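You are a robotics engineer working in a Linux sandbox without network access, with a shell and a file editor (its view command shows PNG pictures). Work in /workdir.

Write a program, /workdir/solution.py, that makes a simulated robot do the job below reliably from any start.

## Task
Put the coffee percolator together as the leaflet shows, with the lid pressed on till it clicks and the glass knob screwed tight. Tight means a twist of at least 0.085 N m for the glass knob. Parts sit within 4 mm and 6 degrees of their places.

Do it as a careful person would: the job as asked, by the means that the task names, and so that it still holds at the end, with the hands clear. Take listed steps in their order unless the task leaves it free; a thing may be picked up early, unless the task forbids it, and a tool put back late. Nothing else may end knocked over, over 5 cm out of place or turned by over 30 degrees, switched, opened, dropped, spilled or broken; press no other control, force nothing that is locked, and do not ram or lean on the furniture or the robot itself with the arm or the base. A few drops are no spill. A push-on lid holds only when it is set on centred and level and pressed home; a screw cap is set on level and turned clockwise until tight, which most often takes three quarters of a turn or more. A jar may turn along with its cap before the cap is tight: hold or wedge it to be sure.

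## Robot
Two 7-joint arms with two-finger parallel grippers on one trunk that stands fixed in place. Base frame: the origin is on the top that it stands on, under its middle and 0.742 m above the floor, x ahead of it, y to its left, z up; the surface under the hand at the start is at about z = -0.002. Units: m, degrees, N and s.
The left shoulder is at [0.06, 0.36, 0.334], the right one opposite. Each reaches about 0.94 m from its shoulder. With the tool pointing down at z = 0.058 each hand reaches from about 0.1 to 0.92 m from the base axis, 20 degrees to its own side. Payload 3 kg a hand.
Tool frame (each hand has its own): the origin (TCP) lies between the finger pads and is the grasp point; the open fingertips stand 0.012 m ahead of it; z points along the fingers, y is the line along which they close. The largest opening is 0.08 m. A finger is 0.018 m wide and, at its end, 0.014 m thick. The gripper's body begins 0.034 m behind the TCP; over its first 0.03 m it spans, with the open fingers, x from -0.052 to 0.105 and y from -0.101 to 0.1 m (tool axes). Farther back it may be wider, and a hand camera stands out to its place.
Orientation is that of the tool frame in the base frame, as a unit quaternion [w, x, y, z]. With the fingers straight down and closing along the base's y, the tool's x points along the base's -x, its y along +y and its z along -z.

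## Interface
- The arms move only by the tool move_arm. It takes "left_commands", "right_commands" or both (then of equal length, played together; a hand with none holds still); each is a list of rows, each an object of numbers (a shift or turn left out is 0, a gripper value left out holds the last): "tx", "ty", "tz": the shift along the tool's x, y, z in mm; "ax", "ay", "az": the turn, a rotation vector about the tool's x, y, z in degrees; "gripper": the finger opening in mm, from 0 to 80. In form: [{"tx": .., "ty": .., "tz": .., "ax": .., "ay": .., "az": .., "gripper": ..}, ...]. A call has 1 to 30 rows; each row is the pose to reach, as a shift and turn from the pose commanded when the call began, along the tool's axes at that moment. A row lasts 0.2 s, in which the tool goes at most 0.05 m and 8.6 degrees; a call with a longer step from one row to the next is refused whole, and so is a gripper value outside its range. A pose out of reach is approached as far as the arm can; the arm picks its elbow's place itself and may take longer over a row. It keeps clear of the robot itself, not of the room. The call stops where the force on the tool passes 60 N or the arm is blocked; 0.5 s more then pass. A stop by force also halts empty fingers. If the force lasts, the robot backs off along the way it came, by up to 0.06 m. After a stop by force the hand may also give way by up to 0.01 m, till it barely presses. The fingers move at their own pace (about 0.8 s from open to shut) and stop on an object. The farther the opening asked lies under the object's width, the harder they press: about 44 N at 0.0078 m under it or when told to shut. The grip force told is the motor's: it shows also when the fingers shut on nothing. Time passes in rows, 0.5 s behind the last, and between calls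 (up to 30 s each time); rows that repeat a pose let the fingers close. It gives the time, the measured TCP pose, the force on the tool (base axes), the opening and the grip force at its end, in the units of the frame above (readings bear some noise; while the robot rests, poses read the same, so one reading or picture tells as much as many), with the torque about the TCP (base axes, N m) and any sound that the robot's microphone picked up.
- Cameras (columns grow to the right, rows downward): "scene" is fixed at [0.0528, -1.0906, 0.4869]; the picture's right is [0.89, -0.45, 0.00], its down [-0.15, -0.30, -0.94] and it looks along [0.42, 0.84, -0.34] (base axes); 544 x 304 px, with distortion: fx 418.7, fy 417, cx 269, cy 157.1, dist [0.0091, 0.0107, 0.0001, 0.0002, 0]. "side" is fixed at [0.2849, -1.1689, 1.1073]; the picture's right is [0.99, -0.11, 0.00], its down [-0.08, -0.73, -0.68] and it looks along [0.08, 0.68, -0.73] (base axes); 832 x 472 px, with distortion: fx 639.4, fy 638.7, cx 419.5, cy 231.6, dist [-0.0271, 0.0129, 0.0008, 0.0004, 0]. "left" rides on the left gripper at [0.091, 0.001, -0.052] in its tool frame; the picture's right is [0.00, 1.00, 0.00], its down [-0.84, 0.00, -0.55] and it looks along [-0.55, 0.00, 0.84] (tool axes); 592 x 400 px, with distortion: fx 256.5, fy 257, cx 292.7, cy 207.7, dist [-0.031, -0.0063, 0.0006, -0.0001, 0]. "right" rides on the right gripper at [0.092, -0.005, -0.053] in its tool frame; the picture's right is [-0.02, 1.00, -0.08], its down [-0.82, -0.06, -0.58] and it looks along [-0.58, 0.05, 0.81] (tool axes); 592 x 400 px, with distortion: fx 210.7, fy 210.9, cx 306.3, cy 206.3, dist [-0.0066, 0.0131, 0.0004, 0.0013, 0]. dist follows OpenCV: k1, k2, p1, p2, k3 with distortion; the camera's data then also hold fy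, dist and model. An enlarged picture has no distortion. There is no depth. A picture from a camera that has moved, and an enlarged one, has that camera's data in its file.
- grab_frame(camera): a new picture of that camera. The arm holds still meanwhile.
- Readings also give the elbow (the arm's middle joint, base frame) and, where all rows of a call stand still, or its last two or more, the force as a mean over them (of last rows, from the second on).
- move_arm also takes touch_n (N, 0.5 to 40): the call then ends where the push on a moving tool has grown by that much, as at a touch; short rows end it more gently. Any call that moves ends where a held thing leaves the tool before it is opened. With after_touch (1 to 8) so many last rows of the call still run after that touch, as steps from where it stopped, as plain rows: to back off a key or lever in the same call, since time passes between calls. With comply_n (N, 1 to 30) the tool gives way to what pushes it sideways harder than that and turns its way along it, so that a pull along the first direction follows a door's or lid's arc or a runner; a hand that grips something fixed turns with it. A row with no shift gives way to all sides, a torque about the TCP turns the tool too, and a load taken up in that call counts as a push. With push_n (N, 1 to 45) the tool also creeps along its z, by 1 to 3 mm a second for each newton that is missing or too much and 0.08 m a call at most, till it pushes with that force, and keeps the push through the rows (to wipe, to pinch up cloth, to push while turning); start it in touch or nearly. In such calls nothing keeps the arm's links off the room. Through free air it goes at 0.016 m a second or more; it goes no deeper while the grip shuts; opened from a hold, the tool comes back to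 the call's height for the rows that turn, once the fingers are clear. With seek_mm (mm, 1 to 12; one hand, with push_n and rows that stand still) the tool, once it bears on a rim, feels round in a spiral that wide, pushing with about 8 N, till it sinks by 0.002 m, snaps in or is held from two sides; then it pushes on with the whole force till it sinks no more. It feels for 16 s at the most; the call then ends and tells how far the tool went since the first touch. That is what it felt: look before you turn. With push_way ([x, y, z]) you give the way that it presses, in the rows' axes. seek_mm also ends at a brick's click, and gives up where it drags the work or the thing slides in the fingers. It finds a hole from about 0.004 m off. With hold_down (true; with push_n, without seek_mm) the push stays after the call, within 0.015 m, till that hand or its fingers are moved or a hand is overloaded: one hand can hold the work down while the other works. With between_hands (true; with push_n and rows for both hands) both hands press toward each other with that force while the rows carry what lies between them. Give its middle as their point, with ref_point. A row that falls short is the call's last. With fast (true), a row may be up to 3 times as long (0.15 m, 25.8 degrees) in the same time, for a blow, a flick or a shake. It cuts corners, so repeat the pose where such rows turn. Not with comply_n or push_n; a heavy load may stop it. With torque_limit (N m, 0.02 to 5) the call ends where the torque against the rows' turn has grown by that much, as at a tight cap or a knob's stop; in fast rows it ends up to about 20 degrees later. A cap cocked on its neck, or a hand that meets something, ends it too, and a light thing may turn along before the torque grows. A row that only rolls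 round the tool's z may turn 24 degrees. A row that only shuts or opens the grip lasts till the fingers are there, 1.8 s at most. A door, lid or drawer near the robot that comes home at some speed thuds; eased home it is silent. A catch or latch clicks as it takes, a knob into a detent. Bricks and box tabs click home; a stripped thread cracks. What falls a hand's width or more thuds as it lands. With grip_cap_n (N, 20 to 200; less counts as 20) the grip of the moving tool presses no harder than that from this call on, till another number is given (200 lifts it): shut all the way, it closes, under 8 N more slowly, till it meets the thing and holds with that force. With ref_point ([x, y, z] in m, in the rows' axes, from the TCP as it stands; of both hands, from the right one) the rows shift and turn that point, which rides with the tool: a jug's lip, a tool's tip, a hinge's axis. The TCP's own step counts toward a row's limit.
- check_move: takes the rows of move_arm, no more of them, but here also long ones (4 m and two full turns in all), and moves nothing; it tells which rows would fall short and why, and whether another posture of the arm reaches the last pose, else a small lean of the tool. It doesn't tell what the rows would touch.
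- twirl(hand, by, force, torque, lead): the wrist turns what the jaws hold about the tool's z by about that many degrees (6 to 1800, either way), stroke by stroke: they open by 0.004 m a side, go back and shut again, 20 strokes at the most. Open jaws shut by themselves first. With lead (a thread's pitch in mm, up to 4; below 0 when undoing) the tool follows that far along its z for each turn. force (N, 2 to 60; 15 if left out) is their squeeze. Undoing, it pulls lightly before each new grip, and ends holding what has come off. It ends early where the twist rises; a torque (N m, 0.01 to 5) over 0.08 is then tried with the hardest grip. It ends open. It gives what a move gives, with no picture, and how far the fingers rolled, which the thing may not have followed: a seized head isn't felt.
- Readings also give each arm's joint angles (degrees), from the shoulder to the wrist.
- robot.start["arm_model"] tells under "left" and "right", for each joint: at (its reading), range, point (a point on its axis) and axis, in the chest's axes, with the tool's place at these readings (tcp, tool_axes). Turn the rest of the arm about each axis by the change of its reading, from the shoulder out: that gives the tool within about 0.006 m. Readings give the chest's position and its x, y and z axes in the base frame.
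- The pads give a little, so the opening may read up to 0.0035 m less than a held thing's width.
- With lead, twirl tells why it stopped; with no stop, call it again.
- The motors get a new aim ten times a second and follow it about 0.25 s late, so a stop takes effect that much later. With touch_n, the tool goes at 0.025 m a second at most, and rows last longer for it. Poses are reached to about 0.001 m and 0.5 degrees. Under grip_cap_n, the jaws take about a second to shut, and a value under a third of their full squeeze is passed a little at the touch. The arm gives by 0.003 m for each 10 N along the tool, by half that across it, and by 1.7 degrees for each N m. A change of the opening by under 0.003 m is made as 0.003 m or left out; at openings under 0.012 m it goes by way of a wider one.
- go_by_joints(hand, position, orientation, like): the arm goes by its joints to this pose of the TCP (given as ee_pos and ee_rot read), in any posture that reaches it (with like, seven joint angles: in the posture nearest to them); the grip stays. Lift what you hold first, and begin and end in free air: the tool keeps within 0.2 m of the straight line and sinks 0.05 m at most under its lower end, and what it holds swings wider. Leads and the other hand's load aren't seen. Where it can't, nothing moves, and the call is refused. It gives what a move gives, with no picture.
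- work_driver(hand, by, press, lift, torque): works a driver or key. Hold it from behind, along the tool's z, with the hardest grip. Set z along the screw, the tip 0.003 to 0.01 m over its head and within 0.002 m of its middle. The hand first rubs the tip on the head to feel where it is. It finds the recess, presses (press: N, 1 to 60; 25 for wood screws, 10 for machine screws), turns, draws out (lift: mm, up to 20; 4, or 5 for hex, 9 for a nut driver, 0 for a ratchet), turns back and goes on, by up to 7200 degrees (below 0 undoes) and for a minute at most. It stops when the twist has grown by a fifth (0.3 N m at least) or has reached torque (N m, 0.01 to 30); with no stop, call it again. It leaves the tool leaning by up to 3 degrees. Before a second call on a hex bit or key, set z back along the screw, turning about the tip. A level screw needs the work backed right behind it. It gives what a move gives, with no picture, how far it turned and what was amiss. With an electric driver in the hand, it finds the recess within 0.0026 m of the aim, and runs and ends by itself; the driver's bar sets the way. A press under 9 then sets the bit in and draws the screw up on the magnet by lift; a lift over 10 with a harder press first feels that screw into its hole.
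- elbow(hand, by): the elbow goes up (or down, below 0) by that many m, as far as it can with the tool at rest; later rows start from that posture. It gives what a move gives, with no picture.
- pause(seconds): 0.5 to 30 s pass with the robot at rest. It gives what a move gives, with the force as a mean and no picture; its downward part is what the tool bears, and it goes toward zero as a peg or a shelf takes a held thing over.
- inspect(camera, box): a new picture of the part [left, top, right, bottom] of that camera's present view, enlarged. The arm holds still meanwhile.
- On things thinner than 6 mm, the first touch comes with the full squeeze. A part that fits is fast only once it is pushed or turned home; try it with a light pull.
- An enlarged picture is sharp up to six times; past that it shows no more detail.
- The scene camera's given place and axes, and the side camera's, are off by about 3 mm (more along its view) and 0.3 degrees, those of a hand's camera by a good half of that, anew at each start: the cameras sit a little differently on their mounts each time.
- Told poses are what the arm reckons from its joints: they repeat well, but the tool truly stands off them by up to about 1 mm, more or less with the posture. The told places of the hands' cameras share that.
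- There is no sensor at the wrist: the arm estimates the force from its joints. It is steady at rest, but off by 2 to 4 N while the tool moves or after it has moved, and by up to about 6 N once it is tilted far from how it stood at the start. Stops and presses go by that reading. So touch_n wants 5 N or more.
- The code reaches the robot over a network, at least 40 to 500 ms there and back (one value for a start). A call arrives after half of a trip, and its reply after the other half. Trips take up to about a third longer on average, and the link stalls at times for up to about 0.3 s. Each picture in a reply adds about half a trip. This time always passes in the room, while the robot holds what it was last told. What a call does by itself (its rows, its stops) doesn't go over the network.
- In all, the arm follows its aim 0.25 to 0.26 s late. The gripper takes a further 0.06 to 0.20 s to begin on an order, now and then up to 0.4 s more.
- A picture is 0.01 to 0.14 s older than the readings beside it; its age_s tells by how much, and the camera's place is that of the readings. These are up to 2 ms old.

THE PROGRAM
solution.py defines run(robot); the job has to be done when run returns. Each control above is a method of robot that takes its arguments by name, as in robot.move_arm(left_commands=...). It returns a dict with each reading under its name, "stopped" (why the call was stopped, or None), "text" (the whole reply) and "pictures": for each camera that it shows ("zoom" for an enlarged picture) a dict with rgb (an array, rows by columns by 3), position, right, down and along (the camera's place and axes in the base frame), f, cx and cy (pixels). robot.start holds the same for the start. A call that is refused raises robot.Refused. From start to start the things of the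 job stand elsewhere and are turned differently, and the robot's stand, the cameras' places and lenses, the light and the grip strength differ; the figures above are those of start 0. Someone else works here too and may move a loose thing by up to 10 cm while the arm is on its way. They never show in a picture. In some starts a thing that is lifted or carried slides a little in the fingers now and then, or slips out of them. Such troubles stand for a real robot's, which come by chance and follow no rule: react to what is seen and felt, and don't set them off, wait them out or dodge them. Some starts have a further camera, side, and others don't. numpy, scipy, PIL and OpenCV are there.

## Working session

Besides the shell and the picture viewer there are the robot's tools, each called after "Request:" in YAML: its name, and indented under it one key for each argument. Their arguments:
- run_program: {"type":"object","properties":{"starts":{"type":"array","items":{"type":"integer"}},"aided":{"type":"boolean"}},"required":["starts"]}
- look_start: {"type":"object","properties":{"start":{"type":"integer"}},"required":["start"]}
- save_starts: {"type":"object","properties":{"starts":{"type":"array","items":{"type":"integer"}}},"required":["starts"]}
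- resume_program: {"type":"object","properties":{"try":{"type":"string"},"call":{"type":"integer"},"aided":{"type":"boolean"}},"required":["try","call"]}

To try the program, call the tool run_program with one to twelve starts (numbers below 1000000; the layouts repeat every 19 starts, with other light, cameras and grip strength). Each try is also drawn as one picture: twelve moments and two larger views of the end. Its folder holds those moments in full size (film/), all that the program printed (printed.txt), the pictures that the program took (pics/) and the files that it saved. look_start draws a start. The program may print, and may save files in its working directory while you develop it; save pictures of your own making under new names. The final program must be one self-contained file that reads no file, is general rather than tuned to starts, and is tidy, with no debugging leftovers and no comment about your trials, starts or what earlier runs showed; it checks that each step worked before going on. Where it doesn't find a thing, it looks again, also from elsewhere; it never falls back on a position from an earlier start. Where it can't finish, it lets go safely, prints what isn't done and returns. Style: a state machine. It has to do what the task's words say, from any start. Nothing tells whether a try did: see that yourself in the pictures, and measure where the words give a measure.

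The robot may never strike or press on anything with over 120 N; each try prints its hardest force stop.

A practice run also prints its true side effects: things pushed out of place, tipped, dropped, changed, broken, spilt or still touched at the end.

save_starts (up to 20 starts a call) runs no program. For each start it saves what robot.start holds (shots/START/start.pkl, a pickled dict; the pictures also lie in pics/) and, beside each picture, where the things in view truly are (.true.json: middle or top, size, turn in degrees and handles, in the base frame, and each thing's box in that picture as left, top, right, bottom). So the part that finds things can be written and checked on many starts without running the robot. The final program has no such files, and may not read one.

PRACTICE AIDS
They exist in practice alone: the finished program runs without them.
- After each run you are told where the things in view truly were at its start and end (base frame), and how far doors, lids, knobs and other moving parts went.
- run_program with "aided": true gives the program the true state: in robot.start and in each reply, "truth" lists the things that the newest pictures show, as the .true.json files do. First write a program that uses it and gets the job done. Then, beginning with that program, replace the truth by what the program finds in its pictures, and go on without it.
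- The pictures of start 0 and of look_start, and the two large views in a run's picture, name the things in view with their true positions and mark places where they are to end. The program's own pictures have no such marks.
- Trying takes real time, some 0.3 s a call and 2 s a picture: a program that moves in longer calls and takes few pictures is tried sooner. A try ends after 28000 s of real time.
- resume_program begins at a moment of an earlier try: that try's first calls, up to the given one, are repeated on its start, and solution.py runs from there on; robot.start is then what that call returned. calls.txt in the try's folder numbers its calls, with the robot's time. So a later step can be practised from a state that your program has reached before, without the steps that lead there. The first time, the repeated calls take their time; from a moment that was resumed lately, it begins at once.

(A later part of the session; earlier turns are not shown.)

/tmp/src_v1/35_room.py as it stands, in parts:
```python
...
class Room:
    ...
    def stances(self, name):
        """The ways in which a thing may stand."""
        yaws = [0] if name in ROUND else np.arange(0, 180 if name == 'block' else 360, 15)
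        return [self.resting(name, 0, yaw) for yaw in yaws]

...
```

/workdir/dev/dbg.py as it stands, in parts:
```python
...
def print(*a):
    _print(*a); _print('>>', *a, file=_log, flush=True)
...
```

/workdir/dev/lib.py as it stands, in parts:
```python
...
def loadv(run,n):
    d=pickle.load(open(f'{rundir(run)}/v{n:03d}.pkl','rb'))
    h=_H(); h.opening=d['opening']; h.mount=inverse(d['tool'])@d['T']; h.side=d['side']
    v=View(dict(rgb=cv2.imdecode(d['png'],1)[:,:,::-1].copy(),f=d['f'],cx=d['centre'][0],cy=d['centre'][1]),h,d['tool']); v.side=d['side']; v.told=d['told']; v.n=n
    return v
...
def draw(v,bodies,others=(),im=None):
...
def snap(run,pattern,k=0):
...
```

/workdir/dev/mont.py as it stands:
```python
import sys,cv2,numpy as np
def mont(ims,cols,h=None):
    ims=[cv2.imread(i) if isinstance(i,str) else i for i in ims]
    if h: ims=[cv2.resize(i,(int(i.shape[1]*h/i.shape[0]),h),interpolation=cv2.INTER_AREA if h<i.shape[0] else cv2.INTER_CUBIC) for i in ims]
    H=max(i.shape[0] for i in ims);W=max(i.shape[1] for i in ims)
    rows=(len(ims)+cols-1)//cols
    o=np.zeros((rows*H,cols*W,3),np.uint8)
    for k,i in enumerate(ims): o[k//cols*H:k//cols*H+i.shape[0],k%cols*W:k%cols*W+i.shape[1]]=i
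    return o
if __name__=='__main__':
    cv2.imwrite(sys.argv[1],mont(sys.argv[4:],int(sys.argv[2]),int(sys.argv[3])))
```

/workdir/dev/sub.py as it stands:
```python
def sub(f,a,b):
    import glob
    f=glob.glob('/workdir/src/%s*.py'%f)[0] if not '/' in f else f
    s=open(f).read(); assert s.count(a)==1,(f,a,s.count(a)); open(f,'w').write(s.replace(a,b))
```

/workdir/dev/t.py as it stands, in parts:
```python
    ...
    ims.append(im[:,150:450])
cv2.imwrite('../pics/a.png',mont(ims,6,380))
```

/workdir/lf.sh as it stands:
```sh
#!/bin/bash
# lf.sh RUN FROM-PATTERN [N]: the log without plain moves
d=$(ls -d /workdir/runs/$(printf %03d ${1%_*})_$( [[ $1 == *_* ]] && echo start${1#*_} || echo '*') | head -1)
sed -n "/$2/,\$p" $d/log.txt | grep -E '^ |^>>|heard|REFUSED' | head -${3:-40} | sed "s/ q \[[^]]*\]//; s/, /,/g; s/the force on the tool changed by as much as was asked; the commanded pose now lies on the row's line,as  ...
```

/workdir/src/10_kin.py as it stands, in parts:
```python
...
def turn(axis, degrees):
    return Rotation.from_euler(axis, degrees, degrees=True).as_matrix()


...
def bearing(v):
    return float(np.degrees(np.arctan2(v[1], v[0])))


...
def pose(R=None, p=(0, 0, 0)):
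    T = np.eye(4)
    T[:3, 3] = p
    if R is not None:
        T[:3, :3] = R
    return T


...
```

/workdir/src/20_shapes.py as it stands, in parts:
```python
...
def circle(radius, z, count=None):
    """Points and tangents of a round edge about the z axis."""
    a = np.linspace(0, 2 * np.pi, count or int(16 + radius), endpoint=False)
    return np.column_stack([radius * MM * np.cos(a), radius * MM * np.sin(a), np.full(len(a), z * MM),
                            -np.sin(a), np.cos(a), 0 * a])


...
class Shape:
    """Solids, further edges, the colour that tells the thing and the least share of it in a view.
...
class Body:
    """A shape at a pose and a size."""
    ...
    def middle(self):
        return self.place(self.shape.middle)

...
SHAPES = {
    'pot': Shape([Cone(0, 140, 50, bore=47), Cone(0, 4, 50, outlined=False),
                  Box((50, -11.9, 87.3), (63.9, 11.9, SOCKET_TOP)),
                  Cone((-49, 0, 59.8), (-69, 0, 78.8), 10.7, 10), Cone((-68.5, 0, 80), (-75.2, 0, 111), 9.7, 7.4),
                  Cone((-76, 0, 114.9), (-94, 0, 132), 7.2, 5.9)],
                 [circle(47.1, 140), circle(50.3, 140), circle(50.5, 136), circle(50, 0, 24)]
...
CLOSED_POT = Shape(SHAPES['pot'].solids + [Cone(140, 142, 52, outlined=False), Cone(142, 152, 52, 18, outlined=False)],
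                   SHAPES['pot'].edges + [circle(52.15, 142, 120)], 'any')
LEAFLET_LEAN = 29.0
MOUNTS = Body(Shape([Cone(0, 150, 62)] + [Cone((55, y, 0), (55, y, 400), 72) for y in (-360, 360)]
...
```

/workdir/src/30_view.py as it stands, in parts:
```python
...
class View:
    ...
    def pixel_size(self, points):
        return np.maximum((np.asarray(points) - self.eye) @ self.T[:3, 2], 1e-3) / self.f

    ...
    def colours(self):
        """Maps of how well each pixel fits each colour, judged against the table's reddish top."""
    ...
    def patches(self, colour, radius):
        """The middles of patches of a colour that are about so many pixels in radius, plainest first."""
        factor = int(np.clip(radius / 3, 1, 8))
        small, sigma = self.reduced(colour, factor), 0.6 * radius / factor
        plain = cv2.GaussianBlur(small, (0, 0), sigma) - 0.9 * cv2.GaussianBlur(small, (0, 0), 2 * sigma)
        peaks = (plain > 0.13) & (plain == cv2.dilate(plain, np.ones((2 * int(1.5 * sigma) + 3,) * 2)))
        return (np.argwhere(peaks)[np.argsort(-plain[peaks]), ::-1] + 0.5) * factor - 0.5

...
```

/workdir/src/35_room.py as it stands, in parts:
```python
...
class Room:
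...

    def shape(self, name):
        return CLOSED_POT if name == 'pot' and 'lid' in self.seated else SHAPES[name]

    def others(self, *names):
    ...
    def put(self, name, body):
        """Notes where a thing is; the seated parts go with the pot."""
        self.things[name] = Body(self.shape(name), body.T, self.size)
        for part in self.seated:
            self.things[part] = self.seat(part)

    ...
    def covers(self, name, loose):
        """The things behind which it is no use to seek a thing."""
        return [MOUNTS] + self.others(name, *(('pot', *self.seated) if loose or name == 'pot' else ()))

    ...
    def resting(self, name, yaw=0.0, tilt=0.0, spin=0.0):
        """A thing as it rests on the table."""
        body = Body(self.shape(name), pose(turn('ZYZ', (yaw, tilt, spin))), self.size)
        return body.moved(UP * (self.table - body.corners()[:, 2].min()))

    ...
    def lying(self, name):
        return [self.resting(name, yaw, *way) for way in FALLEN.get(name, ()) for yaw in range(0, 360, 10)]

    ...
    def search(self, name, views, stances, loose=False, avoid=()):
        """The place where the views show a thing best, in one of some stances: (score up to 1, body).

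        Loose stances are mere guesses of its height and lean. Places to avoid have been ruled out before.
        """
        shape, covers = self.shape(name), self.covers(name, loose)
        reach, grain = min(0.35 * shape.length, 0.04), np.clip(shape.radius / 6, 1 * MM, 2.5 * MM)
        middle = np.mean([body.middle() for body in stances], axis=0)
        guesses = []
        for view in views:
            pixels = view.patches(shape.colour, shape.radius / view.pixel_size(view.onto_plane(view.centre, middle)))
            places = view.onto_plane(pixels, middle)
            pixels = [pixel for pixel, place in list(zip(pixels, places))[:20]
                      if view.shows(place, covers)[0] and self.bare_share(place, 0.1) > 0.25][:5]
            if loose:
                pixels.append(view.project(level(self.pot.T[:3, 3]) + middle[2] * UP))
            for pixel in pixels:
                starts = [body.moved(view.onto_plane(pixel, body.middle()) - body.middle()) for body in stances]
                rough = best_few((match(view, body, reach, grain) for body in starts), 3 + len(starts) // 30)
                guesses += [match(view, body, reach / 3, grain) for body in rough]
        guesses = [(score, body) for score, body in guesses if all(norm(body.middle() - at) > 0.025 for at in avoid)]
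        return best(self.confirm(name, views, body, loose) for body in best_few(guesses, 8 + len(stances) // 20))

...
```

```bash
cd /workdir; cat src/70_job.py; cat dev/drops.py dev/x_drop.py
```

```text
# ---------------------------------------------------------------- the job

TRIES = 12                             # troubles with one part before the job is given up
TIGHT = 0.14                           # N m; the twist asked for, with a margin for the reading's noise
NUDGES = np.vstack([np.zeros(3), circle(1.2, 0, 4)[:, :3], circle(2.4, 0, 6)[:, :3]])


class Job:
    """The state machine. Each state is a method that returns the next one, or raises a Trouble."""

    def __init__(self, robot):
        self.room = Room()
        self.hands = [Hand(robot, side, self.room) for side in ('left', 'right')]
        self.hands[0].other, self.hands[1].other = self.hands[::-1]
        self.eyes = Eyes(self.room, self.hands)
        self.planner = Planner(self.room, self.hands)
        self.troubles = Counter()
        self.gauged = False
        self.fastened = Counter()      # how often the lid has clicked and the knob has been felt to be tight
        self.turned = 0.0              # how far the knob has been turned since it was set on
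        self.ruled_out = []            # places at which the part that is due turned out not to be
        self.hand = self.hands[0]      # the hand at work
        self.pick = None               # what it takes, and how
        self.taken = None              # that thing as it lay
        self.goal = None               # that thing where it is to go

    @property
    def due(self):
        """The part whose turn it is."""
        return next((name for name in PARTS if name not in self.room.seated), None)

    def run(self):
        state = self.begin
        while state:
            try:
                state = state()
            except Trouble as trouble:
                print('%s: %s' % (self.due, trouble))
                state = self.retry(self.recover)

    def retry(self, state):
        self.troubles[self.due] += 1
        return state if self.troubles[self.due] <= TRIES else self.finish

    # -- looking around

    def begin(self):
        for hand in self.hands:
            hand.move(shifted(hand.T, UP * max(0.38 - hand.T[2, 3], 0)))
        return self.survey

    def survey(self):
        """Looks over the whole table for the pot and the loose things."""
        room = self.room
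        for hand in self.hands:
            hand.set_fingers(0.08)
        views = self.eyes.survey()
        loose = [name for name in ('lid', 'basket', 'spreader', 'stem', 'knob', 'block', 'handle', 'spring')
                 if name not in room.seated]
        room.things = {name: body for name, body in room.things.items() if name not in loose}
        room.unseen_height = 0.16
        score, pot = room.search('pot', views, room.standing('pot'))
        if score < 0.3:
            raise Trouble('the pot is not to be seen')
        room.put('pot', pot)
        if self.gauged:
            self.eyes.revisit_pot()
        else:
            self.eyes.gauge()
        self.gauged = True
        for name in loose:
            avoid = self.ruled_out * (name == self.due)
            score, body = room.search(name, views, room.standing(name), avoid=avoid)
            if name in FALLEN and (score < 0.48 or self.troubles[name]):
                score, body = best([(score, body), room.search(name, views, room.lying(name), avoid=avoid)])
            if score > (0.25 if name in PARTS else 0.15):
                room.put(name, body)
        room.unseen_height = 0.0
        return self.examine if self.troubles[self.due] else self.approach

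    def examine(self):
        """Looks closely at the pot and at the place where the part that is due was last seen."""
        room, name = self.room, self.due
        try:
            self.eyes.revisit_pot()
        except Trouble as trouble:
            print(trouble)
            return self.retry(self.survey)
        spot = room.things.get(name, room.pot).middle()
        body = self.eyes.locate(name, spot)
        if not body and norm(level(spot - room.pot.middle())) > 0.06:
            body = self.eyes.locate(name, room.pot.middle())
        if not body:
            print('%s: it is not to be seen there' % name)
            self.ruled_out = self.ruled_out[-1:] + [spot]
            return self.retry(self.survey)
        room.put(name, body)
        done = room.sits(name, body) and self.fastened[name] >= {'lid': 1, 'knob': 2}.get(name, 0)
        return self.accept if done else self.approach

    def recover(self):
        """Gets the hand free and clear after a trouble."""
        hand = self.hand
        if not self.gauged:
            return self.survey
        if hand.held:
            self.raise_held()
            return self.set_down
        if self.taken:
            self.room.put(self.pick.name, self.taken.moved(level(hand.T[:3, 3] - self.taken.middle())))
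            self.taken = None
        hand.release()
        self.withdraw()
        hand.set_fingers(0.08)
        return self.examine if self.troubles[self.due] % 3 else self.survey

    # -- taking a thing

    def approach(self):
        name = self.due
        if name not in self.room.things:
            print('%s: it is not to be seen' % name)
            return self.retry(self.survey)
        if near_mounts(self.room.things[name]):
            for hand in self.hands:
                hand.rest()
                hand.set_fingers(wide_opening(PARTS[name].width * MM))
        self.pick = self.planner.next_pick(name)
        if not self.pick:
            raise Trouble('there is no way to take it')
        self.hand = self.pick.hand
        self.hand.other.rest()
        self.hand.set_fingers(wide_opening(self.pick.grasp.width))
        self.hand.travel(self.pick.joints)
        self.hand.settle()
        return self.shift_pot if self.pick.name == 'pot' else self.take

    def take(self):
        """Looks at the part from over it and again from between the open fingers, and grips it."""
        hand, room, name, grasp = self.hand, self.room, self.pick.name, self.pick.grasp
        body, others = room.things[name], room.others(name)
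        play = (2, 2, 1, 0, 0, 3, body.shape.slack)
        views = [hand.picture_of(body, 14)]
        score, body = match(views[0], body, 0.012, 0.6 * MM, others)
        agreeing, body = fit(views, body, play, others=others)
        if score < 0.2 or agreeing < 0.5:
            raise Trouble('the %s is not where it was' % name)
        hand.move(backed_off(body.T @ grasp.T, 0.035), 0.08)
        hand.feel_to(backed_off(body.T @ grasp.T, 2 * MM))
        views.append(hand.picture_of(body, 14))
        ray = unit(body.middle() - views[0].eye)
        agreeing, body = best(fit(views, body.moved(depth * MM * ray), play, others=others) for depth in (0, -3, 3))
        if agreeing < 0.55:
            raise Trouble('the %s is not between the fingers' % name)
        room.put(name, body)
        hand.feel_to(body.T @ grasp.T)
        hand.set_fingers(0, grip_cap_n=30)
        if abs(hand.opening + 1 * MM - grasp.width) > 3 * MM:
            raise Trouble('the fingers did not close on the %s' % name)
        held = body.carried(inverse(hand.T))
        hand.held, hand.grip = held.moved((0, -apply(held.T, grasp.T[:3, 3])[1], 0)), hand.opening
        self.taken = room.things.pop(name)
        if name == self.due and name in ('lid', 'knob') and room.sits(name, body, (THREAD - 2) * (name == 'knob')):
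            return self.press if name == 'lid' else self.screw
        hand.move(shifted(hand.aim, self.pick.shift), 0.08)
        return self.carry

    def carry(self):
        hand, name = self.hand, self.pick.name
        placings = self.planner.placings(hand, name, self.pick.grasp) if name == self.due else []
        placing = cheapest((cost + effort(hand.joints, joints), joints) for cost, joints in placings)
        if not placing:
            return self.retry(self.set_down)
        hand.travel(placing[1])
        hand.settle()
        return self.insert

    def set_down(self):
        """Stands the held part on a free spot, or else lays it back where it was."""
        hand, name = self.hand, self.pick.name
        _, joints, self.goal = self.planner.set_down(hand, name, self.pick.grasp) or (0, self.pick.joints, self.taken)
        hand.travel(joints)
        hand.settle()
        with tolerated():
            self.eyes.see_held(hand)
        end = self.tool_for(self.goal)
        hand.move(shifted(end, 0.025 * UP), 0.08)
        hand.lower(shifted(end, -4 * MM * UP), [end[2, 3]])
        self.let_go()
        return self.examine

    def shift_pot(self):
        """Draws the pot a little way off a part that lies too near it, or turns it."""
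        hand = self.hand
        self.eyes.see_pot(hand)
        T = self.room.pot.T @ self.pick.grasp.T
        hand.move(backed_off(T, 0.035), 0.08)
        hand.feel_to(T)
        hand.set_fingers(0, grip_cap_n=30)
        end = spun(shifted(T, self.pick.shift), self.pick.roll)
        hand.move(end, 0.025, touch_n=20)
        hand.release()
        self.room.put('pot', self.room.pot.carried(end @ inverse(T)))
        self.withdraw()
        return self.retry(self.examine)

    # -- putting a part on

    def insert(self):
        """Lowers the part onto its guide; where it is held up, tries again a little to the side."""
        hand, name, part = self.hand, self.due, PARTS[self.due]
        self.eyes.see_held(hand)
        self.goal = self.eyes.see_seat(hand, name)
        end = self.planner.release_height(name, self.pick.grasp) + THREAD * (name == 'knob')
        hand.move(self.tool_at(part.clear + 10), 0.1)
        hand.move(self.tool_at(part.clear - 6), 0.08)
        hand.heard, self.turned = '', 0.0
        for nudge in NUDGES:
            snags = [self.tool_at(height)[2, 3] for height in (part.entry, end)]
            hand.lower(shifted(self.tool_at(end - 3), nudge), snags[:1 + (part.entry - end > 6)])
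            if self.height() < end + min(4, 0.65 * (part.entry - end)):
                return {'lid': self.press, 'knob': self.screw}.get(name, self.verify)
            hand.move(shifted(hand.aim, 6 * MM * UP), 0.04)
            self.eyes.see_held(hand)
        raise Trouble('it does not go in')

    def press(self):
        """Presses on the lid, harder each time, until it clicks."""
        hand = self.hand
        for force in (20, 33, 45, 45):
            if not self.clicked():
                hand.push(force, [0] * 10)
        if not self.clicked():
            hand.follow(shifted(hand.aim, -3 * MM * UP), [0.3, 0.6, 1, 1], touch_n=12)
        self.track_pot()
        if not self.clicked():
            self.let_go()
            raise Trouble('it did not click')
        self.fastened['lid'] += 1
        return self.verify

    def screw(self):
        """Turns the knob stroke by stroke until the last four twists show it to be tight."""
        if angle_between(self.hand.T[:3, 2], -UP) > 4:
            self.let_go()
            return self.retry(self.examine)
        self.track_pot()
        self.taken = None
        force, twists = 12.0, [0.0]
        while sum(twists[-4:]) < 4 * TIGHT:
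            if self.turned > 2 * THREAD_TURN:
                self.turned = THREAD_TURN
                raise Trouble('it does not get tight')
            firm = twists[-1] > TIGHT / 2
            force = np.clip(force + 1.5 * firm, 12 + self.turned / 100, 30)
            rolled, twist = self.stroke(10 if firm else max(THREAD_TURN - 50 - self.turned, 30), force)
            self.turned += rolled
            twists.append(twist)
        self.fastened['knob'] += 1
        return self.verify

    def verify(self):
        self.let_go()
        if self.due == 'knob':
            before = self.room.pot.T[:3, 0]
            self.eyes.revisit_pot()
            if angle_between(before, self.room.pot.T[:3, 0]) < 7:
                raise Trouble('it has not taken the pot along, so it may be short of its stop')
        if not self.eyes.see_seated(self.hand, self.due):
            raise Trouble('it does not seem to sit in its place')
        return self.accept

    def accept(self):
        self.room.seated.append(self.due)
        self.room.put('pot', self.room.pot)
        self.ruled_out = []
        for hand in self.hands:
            hand.shunned = []
        return self.approach if self.due else self.finish

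    def finish(self):
        """Puts down whatever is still held, takes the hands away and tells how far the job got."""
        hand = self.hand
        for step in (self.raise_held, self.set_down, hand.rest, self.set_down, self.lower_held):
            if hand.held:
                with tolerated():
                    step()
        for step in [self.let_go] * bool(self.due) + [hand.rest, hand.other.rest]:
            with tolerated():
                step()
        left = [name for name in PARTS if name not in self.room.seated]
        print('Not done: %s not put on.' % ', '.join(left) if left else 'The percolator is put together.')

    # -- steps that the states share

    def tool_for(self, body):
        """The tool pose that brings the held part to a pose; a round part keeps its present spin."""
        T = body.T
        if self.pick.name in ROUND and T[2, 2] > 0.99:
            now = (self.hand.aim @ self.hand.held.T)[:3, :3]
            T = pose(swing(now[:, 2], UP) @ now, T[:3, 3])
        return T @ inverse(self.hand.held.T)

    def tool_at(self, height):
        """The tool pose that holds the part over its seat, with its foot so many mm high in the pot."""
        return self.tool_for(self.goal.moved(UP * (height - PARTS[self.due].seat) * MM * self.room.size))

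    def height(self):
        return self.room.pot.local((self.hand.T @ self.hand.held.T)[:3, 3])[2] / MM

    def stroke(self, angle, force):
        """Grips the knob anew, clear of the lid's collar, and turns it while pressing the pot onto the table.

        The pot creeps a little under each push, so it is drawn back to its place first.
        Gives how far the hand rolled and the twist, which is the torque that goes when the fingers open.
        """
        hand = self.hand
        over_collar = (self.room.things['lid'].corners()[:, 2].max() + FINGERTIP + 5.5 * MM) * UP
        grip = pose(swing(hand.T[:3, 2], -UP) @ hand.T[:3, :3], level(hand.T[:3, 3]) + over_collar)
        hand.release()
        hand.move(spun(grip, -min(hand.roll_room(-1), max(angle + 20 - hand.roll_room(1), 0))))
        hand.set_fingers(0, grip_cap_n=200)
        angle, before = min(angle, hand.roll_room(1) - 10), hand.joints[6]
        if angle < 10 or abs(hand.opening - hand.grip) > 3 * MM:
            raise Trouble('the hand cannot turn it')
        hand.follow(shifted(hand.aim, level((self.room.pot.T - hand.aim)[:3, 3])), [0.5, 1])
        hand.push(force, [0] * 4)
        if angle < 15 or hand.push(force, np.arange(5, angle + 1, 5), torque_limit=0.18):
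            hand.push(force, [0, 0, 0, 2, 4, 6, 8])
        rolled, torque = abs(hand.joints[6] - before), hand.torque[2]
        hand.set_fingers(hand.opening + 8 * MM)
        return rolled, torque - hand.torque[2]

    def track_pot(self):
        """The pot creeps along with the hand that presses on it."""
        room = self.room
        room.put('pot', room.pot.moved(level((self.hand.T - room.pot.T)[:3, 3])))
        room.put(self.due, room.seat(self.due))

    def clicked(self):
        return 'snap' in self.hand.heard or 'click' in self.hand.heard

    def raise_held(self):
        name, hand = self.pick.name, self.hand
        with self.room.supposing(name, hand.held.carried(hand.T)):
            shift = self.planner.lift(name)
        hand.follow(shifted(hand.aim, shift), np.linspace(0.1, 1, 10))

    def lower_held(self):
        hand = self.hand
        drop = hand.held.carried(hand.T).corners()[:, 2].min() - self.room.table
        hand.lower(shifted(hand.aim, -drop * UP), [])

    def withdraw(self):
        """Draws the open hand back along its fingers, as far as there is room."""
        self.hand.follow(backed_off(self.hand.aim, HOVER), [0.15, 0.4, 0.7, 1])

    def let_go(self):
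        if self.hand.held:
            self.room.put(self.pick.name, self.hand.held.carried(self.hand.T))
        self.taken = None
        self.hand.release()
        self.withdraw()


def run(robot):
    Job(robot).run()
DROPS = set(PARTS)
_dropped = set()
_carry = Job.carry
def carry(self):
    name, hand = self.pick.name, self.hand
    if name in DROPS and name not in _dropped:
        _dropped.add(name)
        rng = np.random.default_rng(int(abs(hand.T[0, 3]) * 1e6))
        placing = cheapest(self.planner.placings(hand, name, self.pick.grasp))
        a = hand.aim
        to = (hand.chain.tool(placing[1])[:3, 3] - a[:3, 3]) if placing else np.array([0.05, 0, 0.1])
        up = rng.uniform(0.0, 0.09)
        hand.move(shifted(a, up * UP))
        d = unit(level(to)) * min(norm(level(to)), rng.uniform(0.04, 0.13)) + 0.05 * UP
        rows = hand.rows_to(shifted(hand.aim, d), [1 / 3, 2 / 3, 1])
        rows[0]['gripper'] = hand.opening * 1000 + 8
        hand.held = None; hand.play(rows); hand.aim = hand.T
        dlog('   DROP', name, (hand.T[:3, 3] * 1000).round(), (d * 1000).round())
        hand.set_fingers(0)
        raise Trouble('test drop')
    return _carry(self)
Job.carry = carry
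```

```bash
cd /workdir; ./lf.sh 35_7 "DROP" 30; cat dev/t6.py; cat dev/lib.py; cat dev/m_job.py; cat dev/f.py
```

```text
 DROP stem [370. -53. 252.] [-47. -68. 50.]
>> stem: test drop
 see_pot pot v23 ag 1.00 at [280.1 -136.2 -1.6] d [-0.1 -0. 0.] yaw 124.0 s 0.971
 search stem v24..25 37 score 0.13 (([456.,-133., -0.]),'tilt 0 yaw 0') cpu 1
 search stem v24..25 56 score 0.10 (([276., -3., 2.]),'tilt 1 yaw 124') cpu 2
 search stem v24..25 84 score 0.11 (([278., -2., 39.]),'tilt 1 yaw 123') cpu 3
 locate stem None true ([0.389,-0.106,0.014],-166.0,100)
 search stem v26..27 37 score 0.09 (([377.,-179., 25.]),'tilt 100 yaw 79') cpu 1
 search stem v26..27 56 score 0.13 (([262., -8., 4.]),'tilt 13 yaw 132') cpu 2
 search stem v26..27 84 score 0.14 (([267.,-19., 40.]),'tilt 0 yaw 124') cpu 3
 locate stem None true ([0.389,-0.106,0.014],-166.0,100)
>> stem: it is not to be seen there
 search pot v28..43 8 score 0.51 (([280.,-137., 66.]),'tilt 0 yaw 91') cpu 5
 see_pot pot v44 ag 1.00 at [279.9 -136.2 -1.5] d [0.1 -0.1 0.1] yaw 124.0 s 0.971
 search lid v28..43 1 score 0.80 (([463.,-138., 2.]),'tilt 0 yaw -4') cpu 2
 search basket v28..43 1 score 0.56 (([260., -7., 20.]),'tilt 0 yaw -1') cpu 2
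 search spreader v28..43 1 score 0.68 (([371.,169., -0.]),'tilt 0 yaw -2') cpu 1
 search stem v28..43 1 score 0.00 (([73.,558., -0.]),'tilt 0 yaw -0') cpu 1
 search stem v28..43 36 score 0.11 (([610.,-605., 25.]),'tilt 100 yaw 88') cpu 5
 search knob v28..43 1 score 0.56 (([253.,-385., 13.]),'tilt 0 yaw 1') cpu 3
 search block v28..43 12 score 0.71 (([434.,-489., 15.]),'tilt 0 yaw 108') cpu 2
 search handle v28..43 24 score 0.76 (([475.,-341., 47.]),'tilt 0 yaw -134') cpu 10
 search spring v28..43 1 score 0.45 (([194.,249., 7.]),'tilt 0 yaw 0') cpu 1
 search spring v28..43 36 score 0.31 (([195.,250., 5.]),'tilt 90 yaw 56') cpu 2
 see_pot pot v45 ag 0.98 at [279.9 -136.2 -1.4] d [-0. 0. 0.] yaw 124.0 s 0.971
 search stem v46..47 37 score 0.09 (([255.,-38., 25.]),'tilt 100 yaw -103') cpu 2
 search stem v46..47 56 score 0.12 (([263.,-13., 15.]),'tilt 13 yaw 131') cpu 2
 search stem v46..47 84 score 0.14 (([272.,-10., 37.]),'tilt 1 yaw 124') cpu 3
 locate stem None true ([0.389,-0.106,0.014],-166.0,100)
>> stem: it is not to be seen there
from lib import *
# offline locate: run state-pattern k name first-view
def loc(run,pat,k,name,n,spot=None):
    room=snap(run,pat,k); E=Eyes(room,None); it=iter(range(n,n+20,2))
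    def two(spot,h,a,p):
        m=min(next(it),n+2); return [loadv(run,m),loadv(run,m+1)]
    E.from_two_sides=two
    s0=room.search
    def s(*a,**k):
        r=s0(*a,**k); print('  %.2f'%r[0],end=''); return r
    room.search=s
    b=E.locate(name,room.things.get(name,room.pot).middle() if spot is None else np.array(spot))
    print('',run,name,b and ((b.T[:3,3]*1000).round(1),round(angle_between(b.T[:3,2],UP)),(room.seat(name).local(b.T[:3,3])*1000).round(1)))
if __name__=='__main__':
  loc('33_25','examine_knob',1,'knob',95); loc('33_25','examine_knob',2,'knob',118); loc('33_25','examine_knob',5,'knob',165)
  loc('33_20','examine_knob',0,'knob',63); loc('33_20','examine_knob',1,'knob',71)
  loc('33_25','examine_handle',0,'handle',176); loc('33_25','examine_handle',2,'handle',222);  loc('33_25','examine_handle',3,'handle',246); loc('33_25','examine_handle',5,'handle',277); loc('33_25','examine_lid',1,'lid',73)
import glob,pickle,sys,json,time,re
sys.path.insert(0,'/workdir/dev')
from mont import mont
exec(compile(''.join(open(f).read() for f in sorted(glob.glob('/workdir/src/*.py'))),'/workdir/solution.py','exec'))
np.set_printoptions(precision=4,suppress=True,linewidth=200)
def rundir(n):
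    a=str(n).split('_'); return sorted(glob.glob(f'/workdir/runs/{int(a[0]):03d}_'+('start'+a[1] if len(a)>1 else '*')))[0]
class _H: pass
def loadv(run,n):
    d=pickle.load(open(f'{rundir(run)}/v{n:03d}.pkl','rb'))
    h=_H(); h.opening=d['opening']; h.mount=inverse(d['tool'])@d['T']; h.side=d['side']
    v=View(dict(rgb=cv2.imdecode(d['png'],1)[:,:,::-1].copy(),f=d['f'],cx=d['centre'][0],cy=d['centre'][1]),h,d['tool']); v.side=d['side']; v.told=d['told']; v.n=n
    return v
def bgr(v): return v.rgb[:,:,::-1].copy()
if __name__=='__main__':
    cv2.imwrite('/workdir/pics/a.png',mont([bgr(loadv(sys.argv[1],int(n))) for n in sys.argv[4:]],int(sys.argv[2]),int(sys.argv[3])))
def draw(v,bodies,others=(),im=None):
    im=bgr(v) if im is None else im
    for b in bodies:
        P,px,n=v.edges_of(b,[o for o in others if o is not b])
        if not len(P): continue
        g=v.pixel_size(b.place(P)); off,pl=v.nearest_edges(px,n,max(2,0.5*MM/np.median(g)))
        ok=(pl>0.15)&(np.abs(off)<np.maximum(0.45*MM/g,1.3))
        for p,k in zip(px,ok): cv2.circle(im,tuple(np.round(p*8).astype(int)),12,(0,255,0) if k else (0,0,255),-1,cv2.LINE_AA,3)
    return im
def remount(v,m):
    v.T=v.tool@m; v.eye=v.T[:3,3]; return v
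def truth(s):
    th={}
    for k in range(s%19,200,19):
        for f in glob.glob(f'/workdir/shots/{k}/pics/*.true.json'):
            for t in json.load(open(f))['things']: th[{'plate':'spreader'}.get(t['name'].split()[-1],t['name'].split()[-1])]=t
    return th
def snap(run,pattern,k=0):
    import zlib
    d=pickle.loads(zlib.decompress(open(sorted(glob.glob(rundir(run)+'/s*_%s.pk'%pattern),key=lambda f:int(f.split('/s')[-1].split('_')[0]))[k],'rb').read()))
    SH=dict(SHAPES,closed=CLOSED_POT); room=Room()
    room.table,room.size,room.bare=(d['room'][x][1] for x in ('table','size','bare')); room.unseen_height=0
    room.seated=[x[1] for x in d['room']['seated'][1]]
    room.things={n:Body(SH[x[1]],x[2],x[3]) for n,x in d['room']['things'][1].items()}
    return room
_SH = dict(SHAPES, closed=CLOSED_POT)
def _sname(b): return next(n for n, s in _SH.items() if s is b.shape)
import sys as _sys
_fit = fit
def _draw(v, b, others, tag):
    im = v.rgb[:, :, ::-1].copy()
    P, px, n = v.edges_of(b, others)
    if len(P):
        g = v.pixel_size(b.place(P)); off, pl = v.nearest_edges(px, n, max(2, 0.5 * MM / np.median(g)))
        ok = (pl > 0.15) & (np.abs(off) < np.maximum(0.45 * MM / g, 1.3))
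        for p, k in zip(px, ok): cv2.circle(im, tuple(np.round(p * 8).astype(int)), 12, (0, 255, 0) if k else (0, 0, 255), -1, cv2.LINE_AA, 3)
    cv2.putText(im, '%d %s' % (v.n, tag), (4, 20), 0, 0.7, (0, 255, 255), 2)
    cv2.imwrite('f%03d.jpg' % v.n, im)
_bestfit = {}
def fit(views, body, play, expected=None, others=(), *a, **k):
    ag, b = _fit(views, body, play, expected, others, *a, **k)
    who = _sys._getframe(1).f_code.co_qualname.split('.<')[0].split('.')[-1]
    if who not in ('confirm', 'calibrate') and views:
        name = _sname(b)
        if ag >= _bestfit.get((views[-1].n, name), 0):
            _bestfit[views[-1].n, name] = ag
            e = expected or body
            dlog('   fit', who, name, 'v%d' % views[-1].n, 'ag %.2f' % ag, 'at', (b.T[:3, 3] * 1000).round(1), 'd', ((b.T[:3, 3] - e.T[:3, 3]) * 1000).round(1), 'tilt %.1f' % angle_between(b.T[:3, 2], e.T[:3, 2]), 'yaw %.1f' % bearing(b.T[:3, 0]), 's %.3f' % b.size)
            _draw(views[-1], b, others, '%s %s %.2f' % (who, name, ag))
    return ag, b
_search = Room.search
def _search2(self, name, views, stances, *a, **k):
    t = _time.process_time(); sc, b = _search(self, name, views, stances, *a, **k)
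    dlog('   search', name, 'v%d..%d' % (views[0].n, views[-1].n), len(stances), 'score %.2f' % sc, b and ((b.middle() * 1000).round(), 'tilt %.0f yaw %.0f' % (angle_between(b.T[:3, 2], UP), bearing(b.T[:3, 0] + b.T[:3, 2]))), 'cpu %.0f' % (_time.process_time() - t))
    return sc, b
Room.search = _search2
_height = Job.height
def _height2(self):
    h = _height(self); dlog('   height', self.due, '%.1f' % h); return h
Job.height = _height2
_stroke = Job.stroke; _turned = [0]
def _stroke2(self, angle, force):
    r, t = _stroke(self, angle, force); _turned[0] += r; dlog('   screw', round(_turned[0]), round(t, 2), round(force, 1), round(self.hand.T[2, 3] / MM, 1)); return r, t
Job.stroke = _stroke2
def _true(robot, name):
    t = next((t for k, t in robot.truth.items() if k.split()[-1] == {'spreader': 'plate'}.get(name, name)), None)
    return t and (t['centre'], t['yaw'], t['tilt'])
_locate = Eyes.locate
def _locate2(self, name, spot):
    b = _locate(self, name, spot); dlog('   locate', name, b and ((b.middle() * 1000).round(), round(angle_between(b.T[:3, 2], UP))), 'true', _true(self.hands[0].robot, name)); return b
Eyes.locate = _locate2
_seated = Eyes.see_seated
def _seated2(self, hand, name):
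    b = _seated(self, hand, name); dlog('   seated', name, b, 'true', _true(hand.robot, name)); return b
Eyes.see_seated = _seated2
def _enc(x):
    if isinstance(x, Body): return ('B', _sname(x), x.T, x.size)
    if isinstance(x, Hand): return ('H', x.side)
    if isinstance(x, Grasp): return ('G', tuple(x))
    if isinstance(x, Pick): return ('P', [_enc(v) for v in x])
    if isinstance(x, Counter): return ('V', x)
    if isinstance(x, dict): return ('D', {k: _enc(v) for k, v in x.items()})
    if isinstance(x, list): return ('L', [_enc(v) for v in x if not isinstance(v, View)])
    return ('V', x)
def _dec(x, job):
    k = x[0]
    if k == 'B': return Body(_SH[x[1]], x[2], x[3])
    if k == 'H': return job.hands[x[1] == 'right']
    if k == 'G': return Grasp(*x[1])
    if k == 'P': return Pick(*[_dec(v, job) for v in x[1]])
    if k == 'D': return {a: _dec(v, job) for a, v in x[1].items()}
    if k == 'L': return [_dec(v, job) for v in x[1]]
    return x[1]
def _snap(job, robot, state):
    st = {k: v for k, v in robot.start.items() if k not in ('pictures', 'truth', 'text')}
    st['pictures'] = {s: dict(robot.start['pictures'][s], rgb=np.zeros(robot.start['pictures'][s]['rgb'].shape[:2] + (0,))) for s in ('left', 'right')}
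    pick = lambda o, no: {k: _enc(v) for k, v in vars(o).items() if k not in no and not callable(v)}
    d = dict(start=st, state=state, n=_n[0], k=robot.k, job=pick(job, ('room', 'hands', 'planner', 'eyes')), room=pick(job.room, ()), hands=[pick(h, ('robot', 'room', 'chain', 'lens', 'resting_balls')) for h in job.hands])
    d['room']['bare'] = ('V', job.room.bare.round(1))
    import zlib
    open('s%03d_%s_%s.pk' % (robot.k, state, job.due), 'wb').write(zlib.compress(_pk.dumps(d)))
def run(robot):
    import functools, zlib, base64
    robot = _Rob(robot)
    d = _pk.loads(zlib.decompress(base64.b64decode(RESUME))) if 'RESUME' in globals() else None
    if d: robot.start = d['start']; robot.k = d['k']; _n[0] = d['n']
    job = Job(robot)
    def wrapped(name, f):
        @functools.wraps(f)
        def g():
            if _sys._getframe(1).f_code.co_name == 'run':
                dlog('==', name, job.due, 'call', robot.k)
                _snap(job, robot, name)
            return f()
        return g
    for name, f in list(vars(Job).items()):
        if callable(f) and hasattr(f, '__code__') and f.__code__.co_argcount == 1 and name != 'run': setattr(job, name, wrapped(name, getattr(job, name)))
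    if d:
        for o, vs in [(job, d['job']), (job.room, d['room']), *zip(job.hands, d['hands'])]:
            for k, v in vs.items(): setattr(o, k, _dec(v, job))
        job.begin = wrapped(d['state'], getattr(job, d['state']))
    try:
        (experiment(job, robot) if 'experiment' in globals() else job.run())
    finally:
        dlog('seated', len(job.room.seated), 'cpu %.0f' % _time.process_time())
from lib import *
ims=[]
for a in sys.argv[3:]:
    if '_' in a: run=a; continue
    d=rundir(run); n=int(a)
    ims.append(cv2.imread(f'{d}/f{n:03d}.jpg') if n>0 and glob.glob(f'{d}/f{n:03d}.jpg') else bgr(loadv(run,abs(n))))
cv2.imwrite('/workdir/pics/a.png',mont(ims,int(sys.argv[1]),int(sys.argv[2])))
```

```bash
cd /workdir; ./lf.sh 35_2 "DROP" 7;./lf.sh 35_13 "DROP" 7; cd dev; python3 f.py 3 400 35_7 -24 -25 -26 35_2 -24 -25 35_13 -24
```

```text
 DROP stem [404. -62. 302.] [-52. -52. 50.]
>> stem: test drop
 see_pot pot v23 ag 0.97 at [299.2 -43.8 -8.6] d [0. 0.3 0.4] yaw -151.4 s 0.987
 search stem v24..25 37 score 0.00 (([257.,-180., -7.]),'tilt 0 yaw 0') cpu 0
 search stem v24..25 56 score 0.00 (([516.,149., 10.]),'tilt 27 yaw -124') cpu 1
 search stem v24..25 84 score 0.00 (([516.,147., 12.]),'tilt 27 yaw -124') cpu 2
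 locate stem None true ([0.347,0.021,0.006],69.0,100)
 DROP stem [286. 212. 258.] [53. -96. 50.]
>> stem: test drop
 see_pot pot v23 ag 1.00 at [333.4 18.3 -1.5] d [0.1 0.1 0.4] yaw -98.2 s 0.966
 search stem v24..25 37 score 0.00 (([156.,379., 25.]),'tilt 100 yaw -120') cpu 1
 search stem v24..25 56 score 0.00 (([317., 38., 6.]),'tilt 14 yaw -84') cpu 1
 search stem v24..25 84 score 0.00 (([333., -5., 5.]),'tilt 12 yaw -86') cpu 1
 locate stem None true ([0.374,0.133,0.014],-35.0,100)
```

View /workdir/pics/a.png

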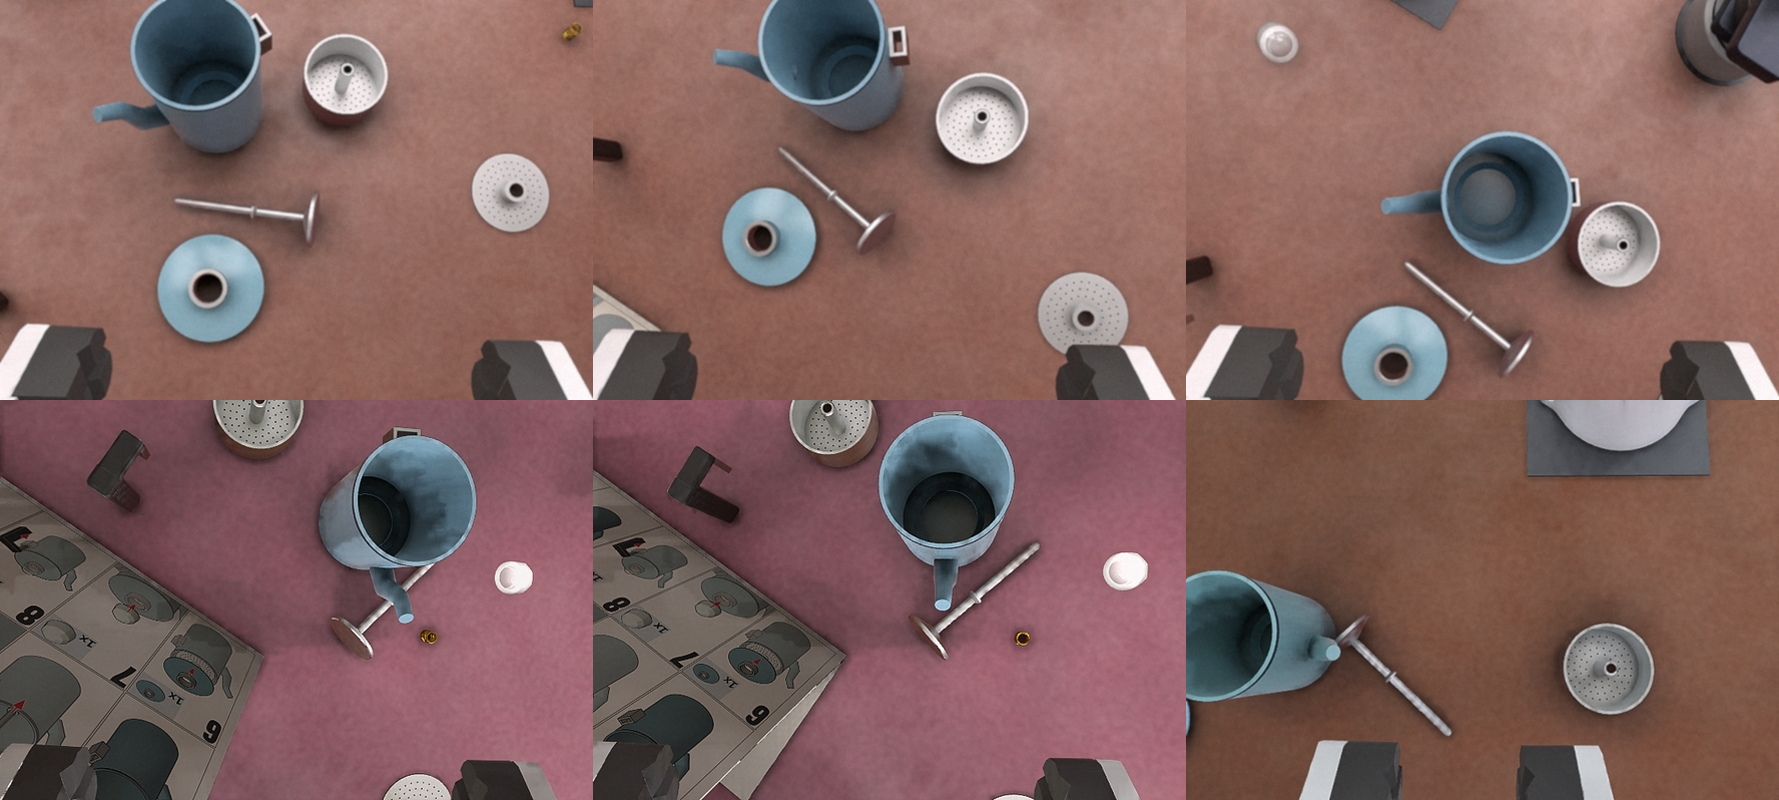

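```bash
cd /workdir/dev; cat sub.py; cat > e1.py <<'EOF'
from sub import sub
sub('20', "LEAFLET_LEAN = 29.0", """FALLEN_STEM = Shape(SHAPES['stem'].solids[2:] + SHAPES['stem'].solids[:2], [circle(28.1, 3.2, 24)], 'pale', 0.25,
                    [circle(28.1, 0, 24), circle(2.6, 146, 8)])
LEAFLET_LEAN = 29.0""")
sub('35', """    def shape(self, name):
        return CLOSED_POT if name == 'pot' and 'lid' in self.seated else SHAPES[name]
""", """    def body(self, name, T):
        if name == 'stem' and T[2, 2] < 0.5:
            return Body(FALLEN_STEM, T, self.size)
        return Body(CLOSED_POT if name == 'pot' and 'lid' in self.seated else SHAPES[name], T, self.size)
""")
sub('35', "self.things[name] = Body(self.shape(name), body.T, self.size)", "self.things[name] = self.body(name, body.T)")
sub('35', "body = Body(self.shape(name), pose(turn('ZYZ', (yaw, tilt, spin))), self.size)", "body = self.body(name, pose(turn('ZYZ', (yaw, tilt, spin))))")
sub('35', "shape, covers = self.shape(name), self.covers(name, loose)", "shape, covers = stances[0].shape, self.covers(name, loose)")
EOF
python3 e1.py; grep -n "\.shape(" ../src/*.py *.py | head; sed -i "s/closed=CLOSED_POT/closed=CLOSED_POT, fallen=FALLEN_STEM/" m_job.py lib.py
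cat > t7.py <<'EOF'
from lib import *
ims=[]
for run,ns in (('35_7',(24,25)),('35_7',(26,27)),('35_2',(24,25)),('35_13',(24,25)),('35_7',range(28,44)),('35_2',range(28,44)),('35_13',range(28,44))):
    room=snap(run,'examine_stem',0); views=[loadv(run,n) for n in ns]
    t=time.time(); s,b=room.search('stem',views,room.lying('stem'))
    print(run,ns,'%.2f'%s,b.middle(),bearing(b.T[:3,2]),time.time()-t)
    if len(views)==2:
        for v in views:
            im=draw(v,[b]); 
            for p in v.patches('pale',b.shape.radius/v.pixel_size(b.middle()))[:20]: cv2.circle(im,tuple(p.astype(int)),5,(255,0,0),1)
            ims.append(im)
        ims.append(np.repeat((views[0].colours['pale']*255).astype(np.uint8)[...,None],3,2))
cv2.imwrite('../pics/a.png',mont(ims,3,330))
EOF
python3 t7.py
```

```text
def sub(f,a,b):
    import glob
    f=glob.glob('/workdir/src/%s*.py'%f)[0] if not '/' in f else f
    s=open(f).read(); assert s.count(a)==1,(f,a,s.count(a)); open(f,'w').write(s.replace(a,b))
e1.py:12:sub('35', "self.things[name] = Body(self.shape(name), body.T, self.size)", "self.things[name] = self.body(name, body.T)")
e1.py:13:sub('35', "body = Body(self.shape(name), pose(turn('ZYZ', (yaw, tilt, spin))), self.size)", "body = self.body(name, pose(turn('ZYZ', (yaw, tilt, spin))))")
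e1.py:14:sub('35', "shape, covers = self.shape(name), self.covers(name, loose)", "shape, covers = stances[0].shape, self.covers(name, loose)")
35_7 (24, 25) 0.28 [ 0.3901 -0.1074  0.013 ] -98.7331234426804 3.29226016998291
35_7 (26, 27) 0.30 [ 0.3907 -0.1078  0.013 ] -98.6546400309359 3.271256923675537
35_2 (24, 25) 0.40 [0.3425 0.0223 0.0059] 160.53695014282934 2.497875690460205
35_13 (24, 25) 0.29 [0.3759 0.1352 0.0126] -130.23740441390686 3.203385829925537
35_7 range(28, 44) 0.35 [ 0.3878 -0.1115  0.013 ] -98.41570608535683 15.367973804473877
35_2 range(28, 44) 0.40 [0.343  0.0206 0.0059] 160.1663830412758 10.201926231384277
35_13 range(28, 44) 0.47 [0.3793 0.1374 0.0126] 48.48910759993247 14.648417949676514
```

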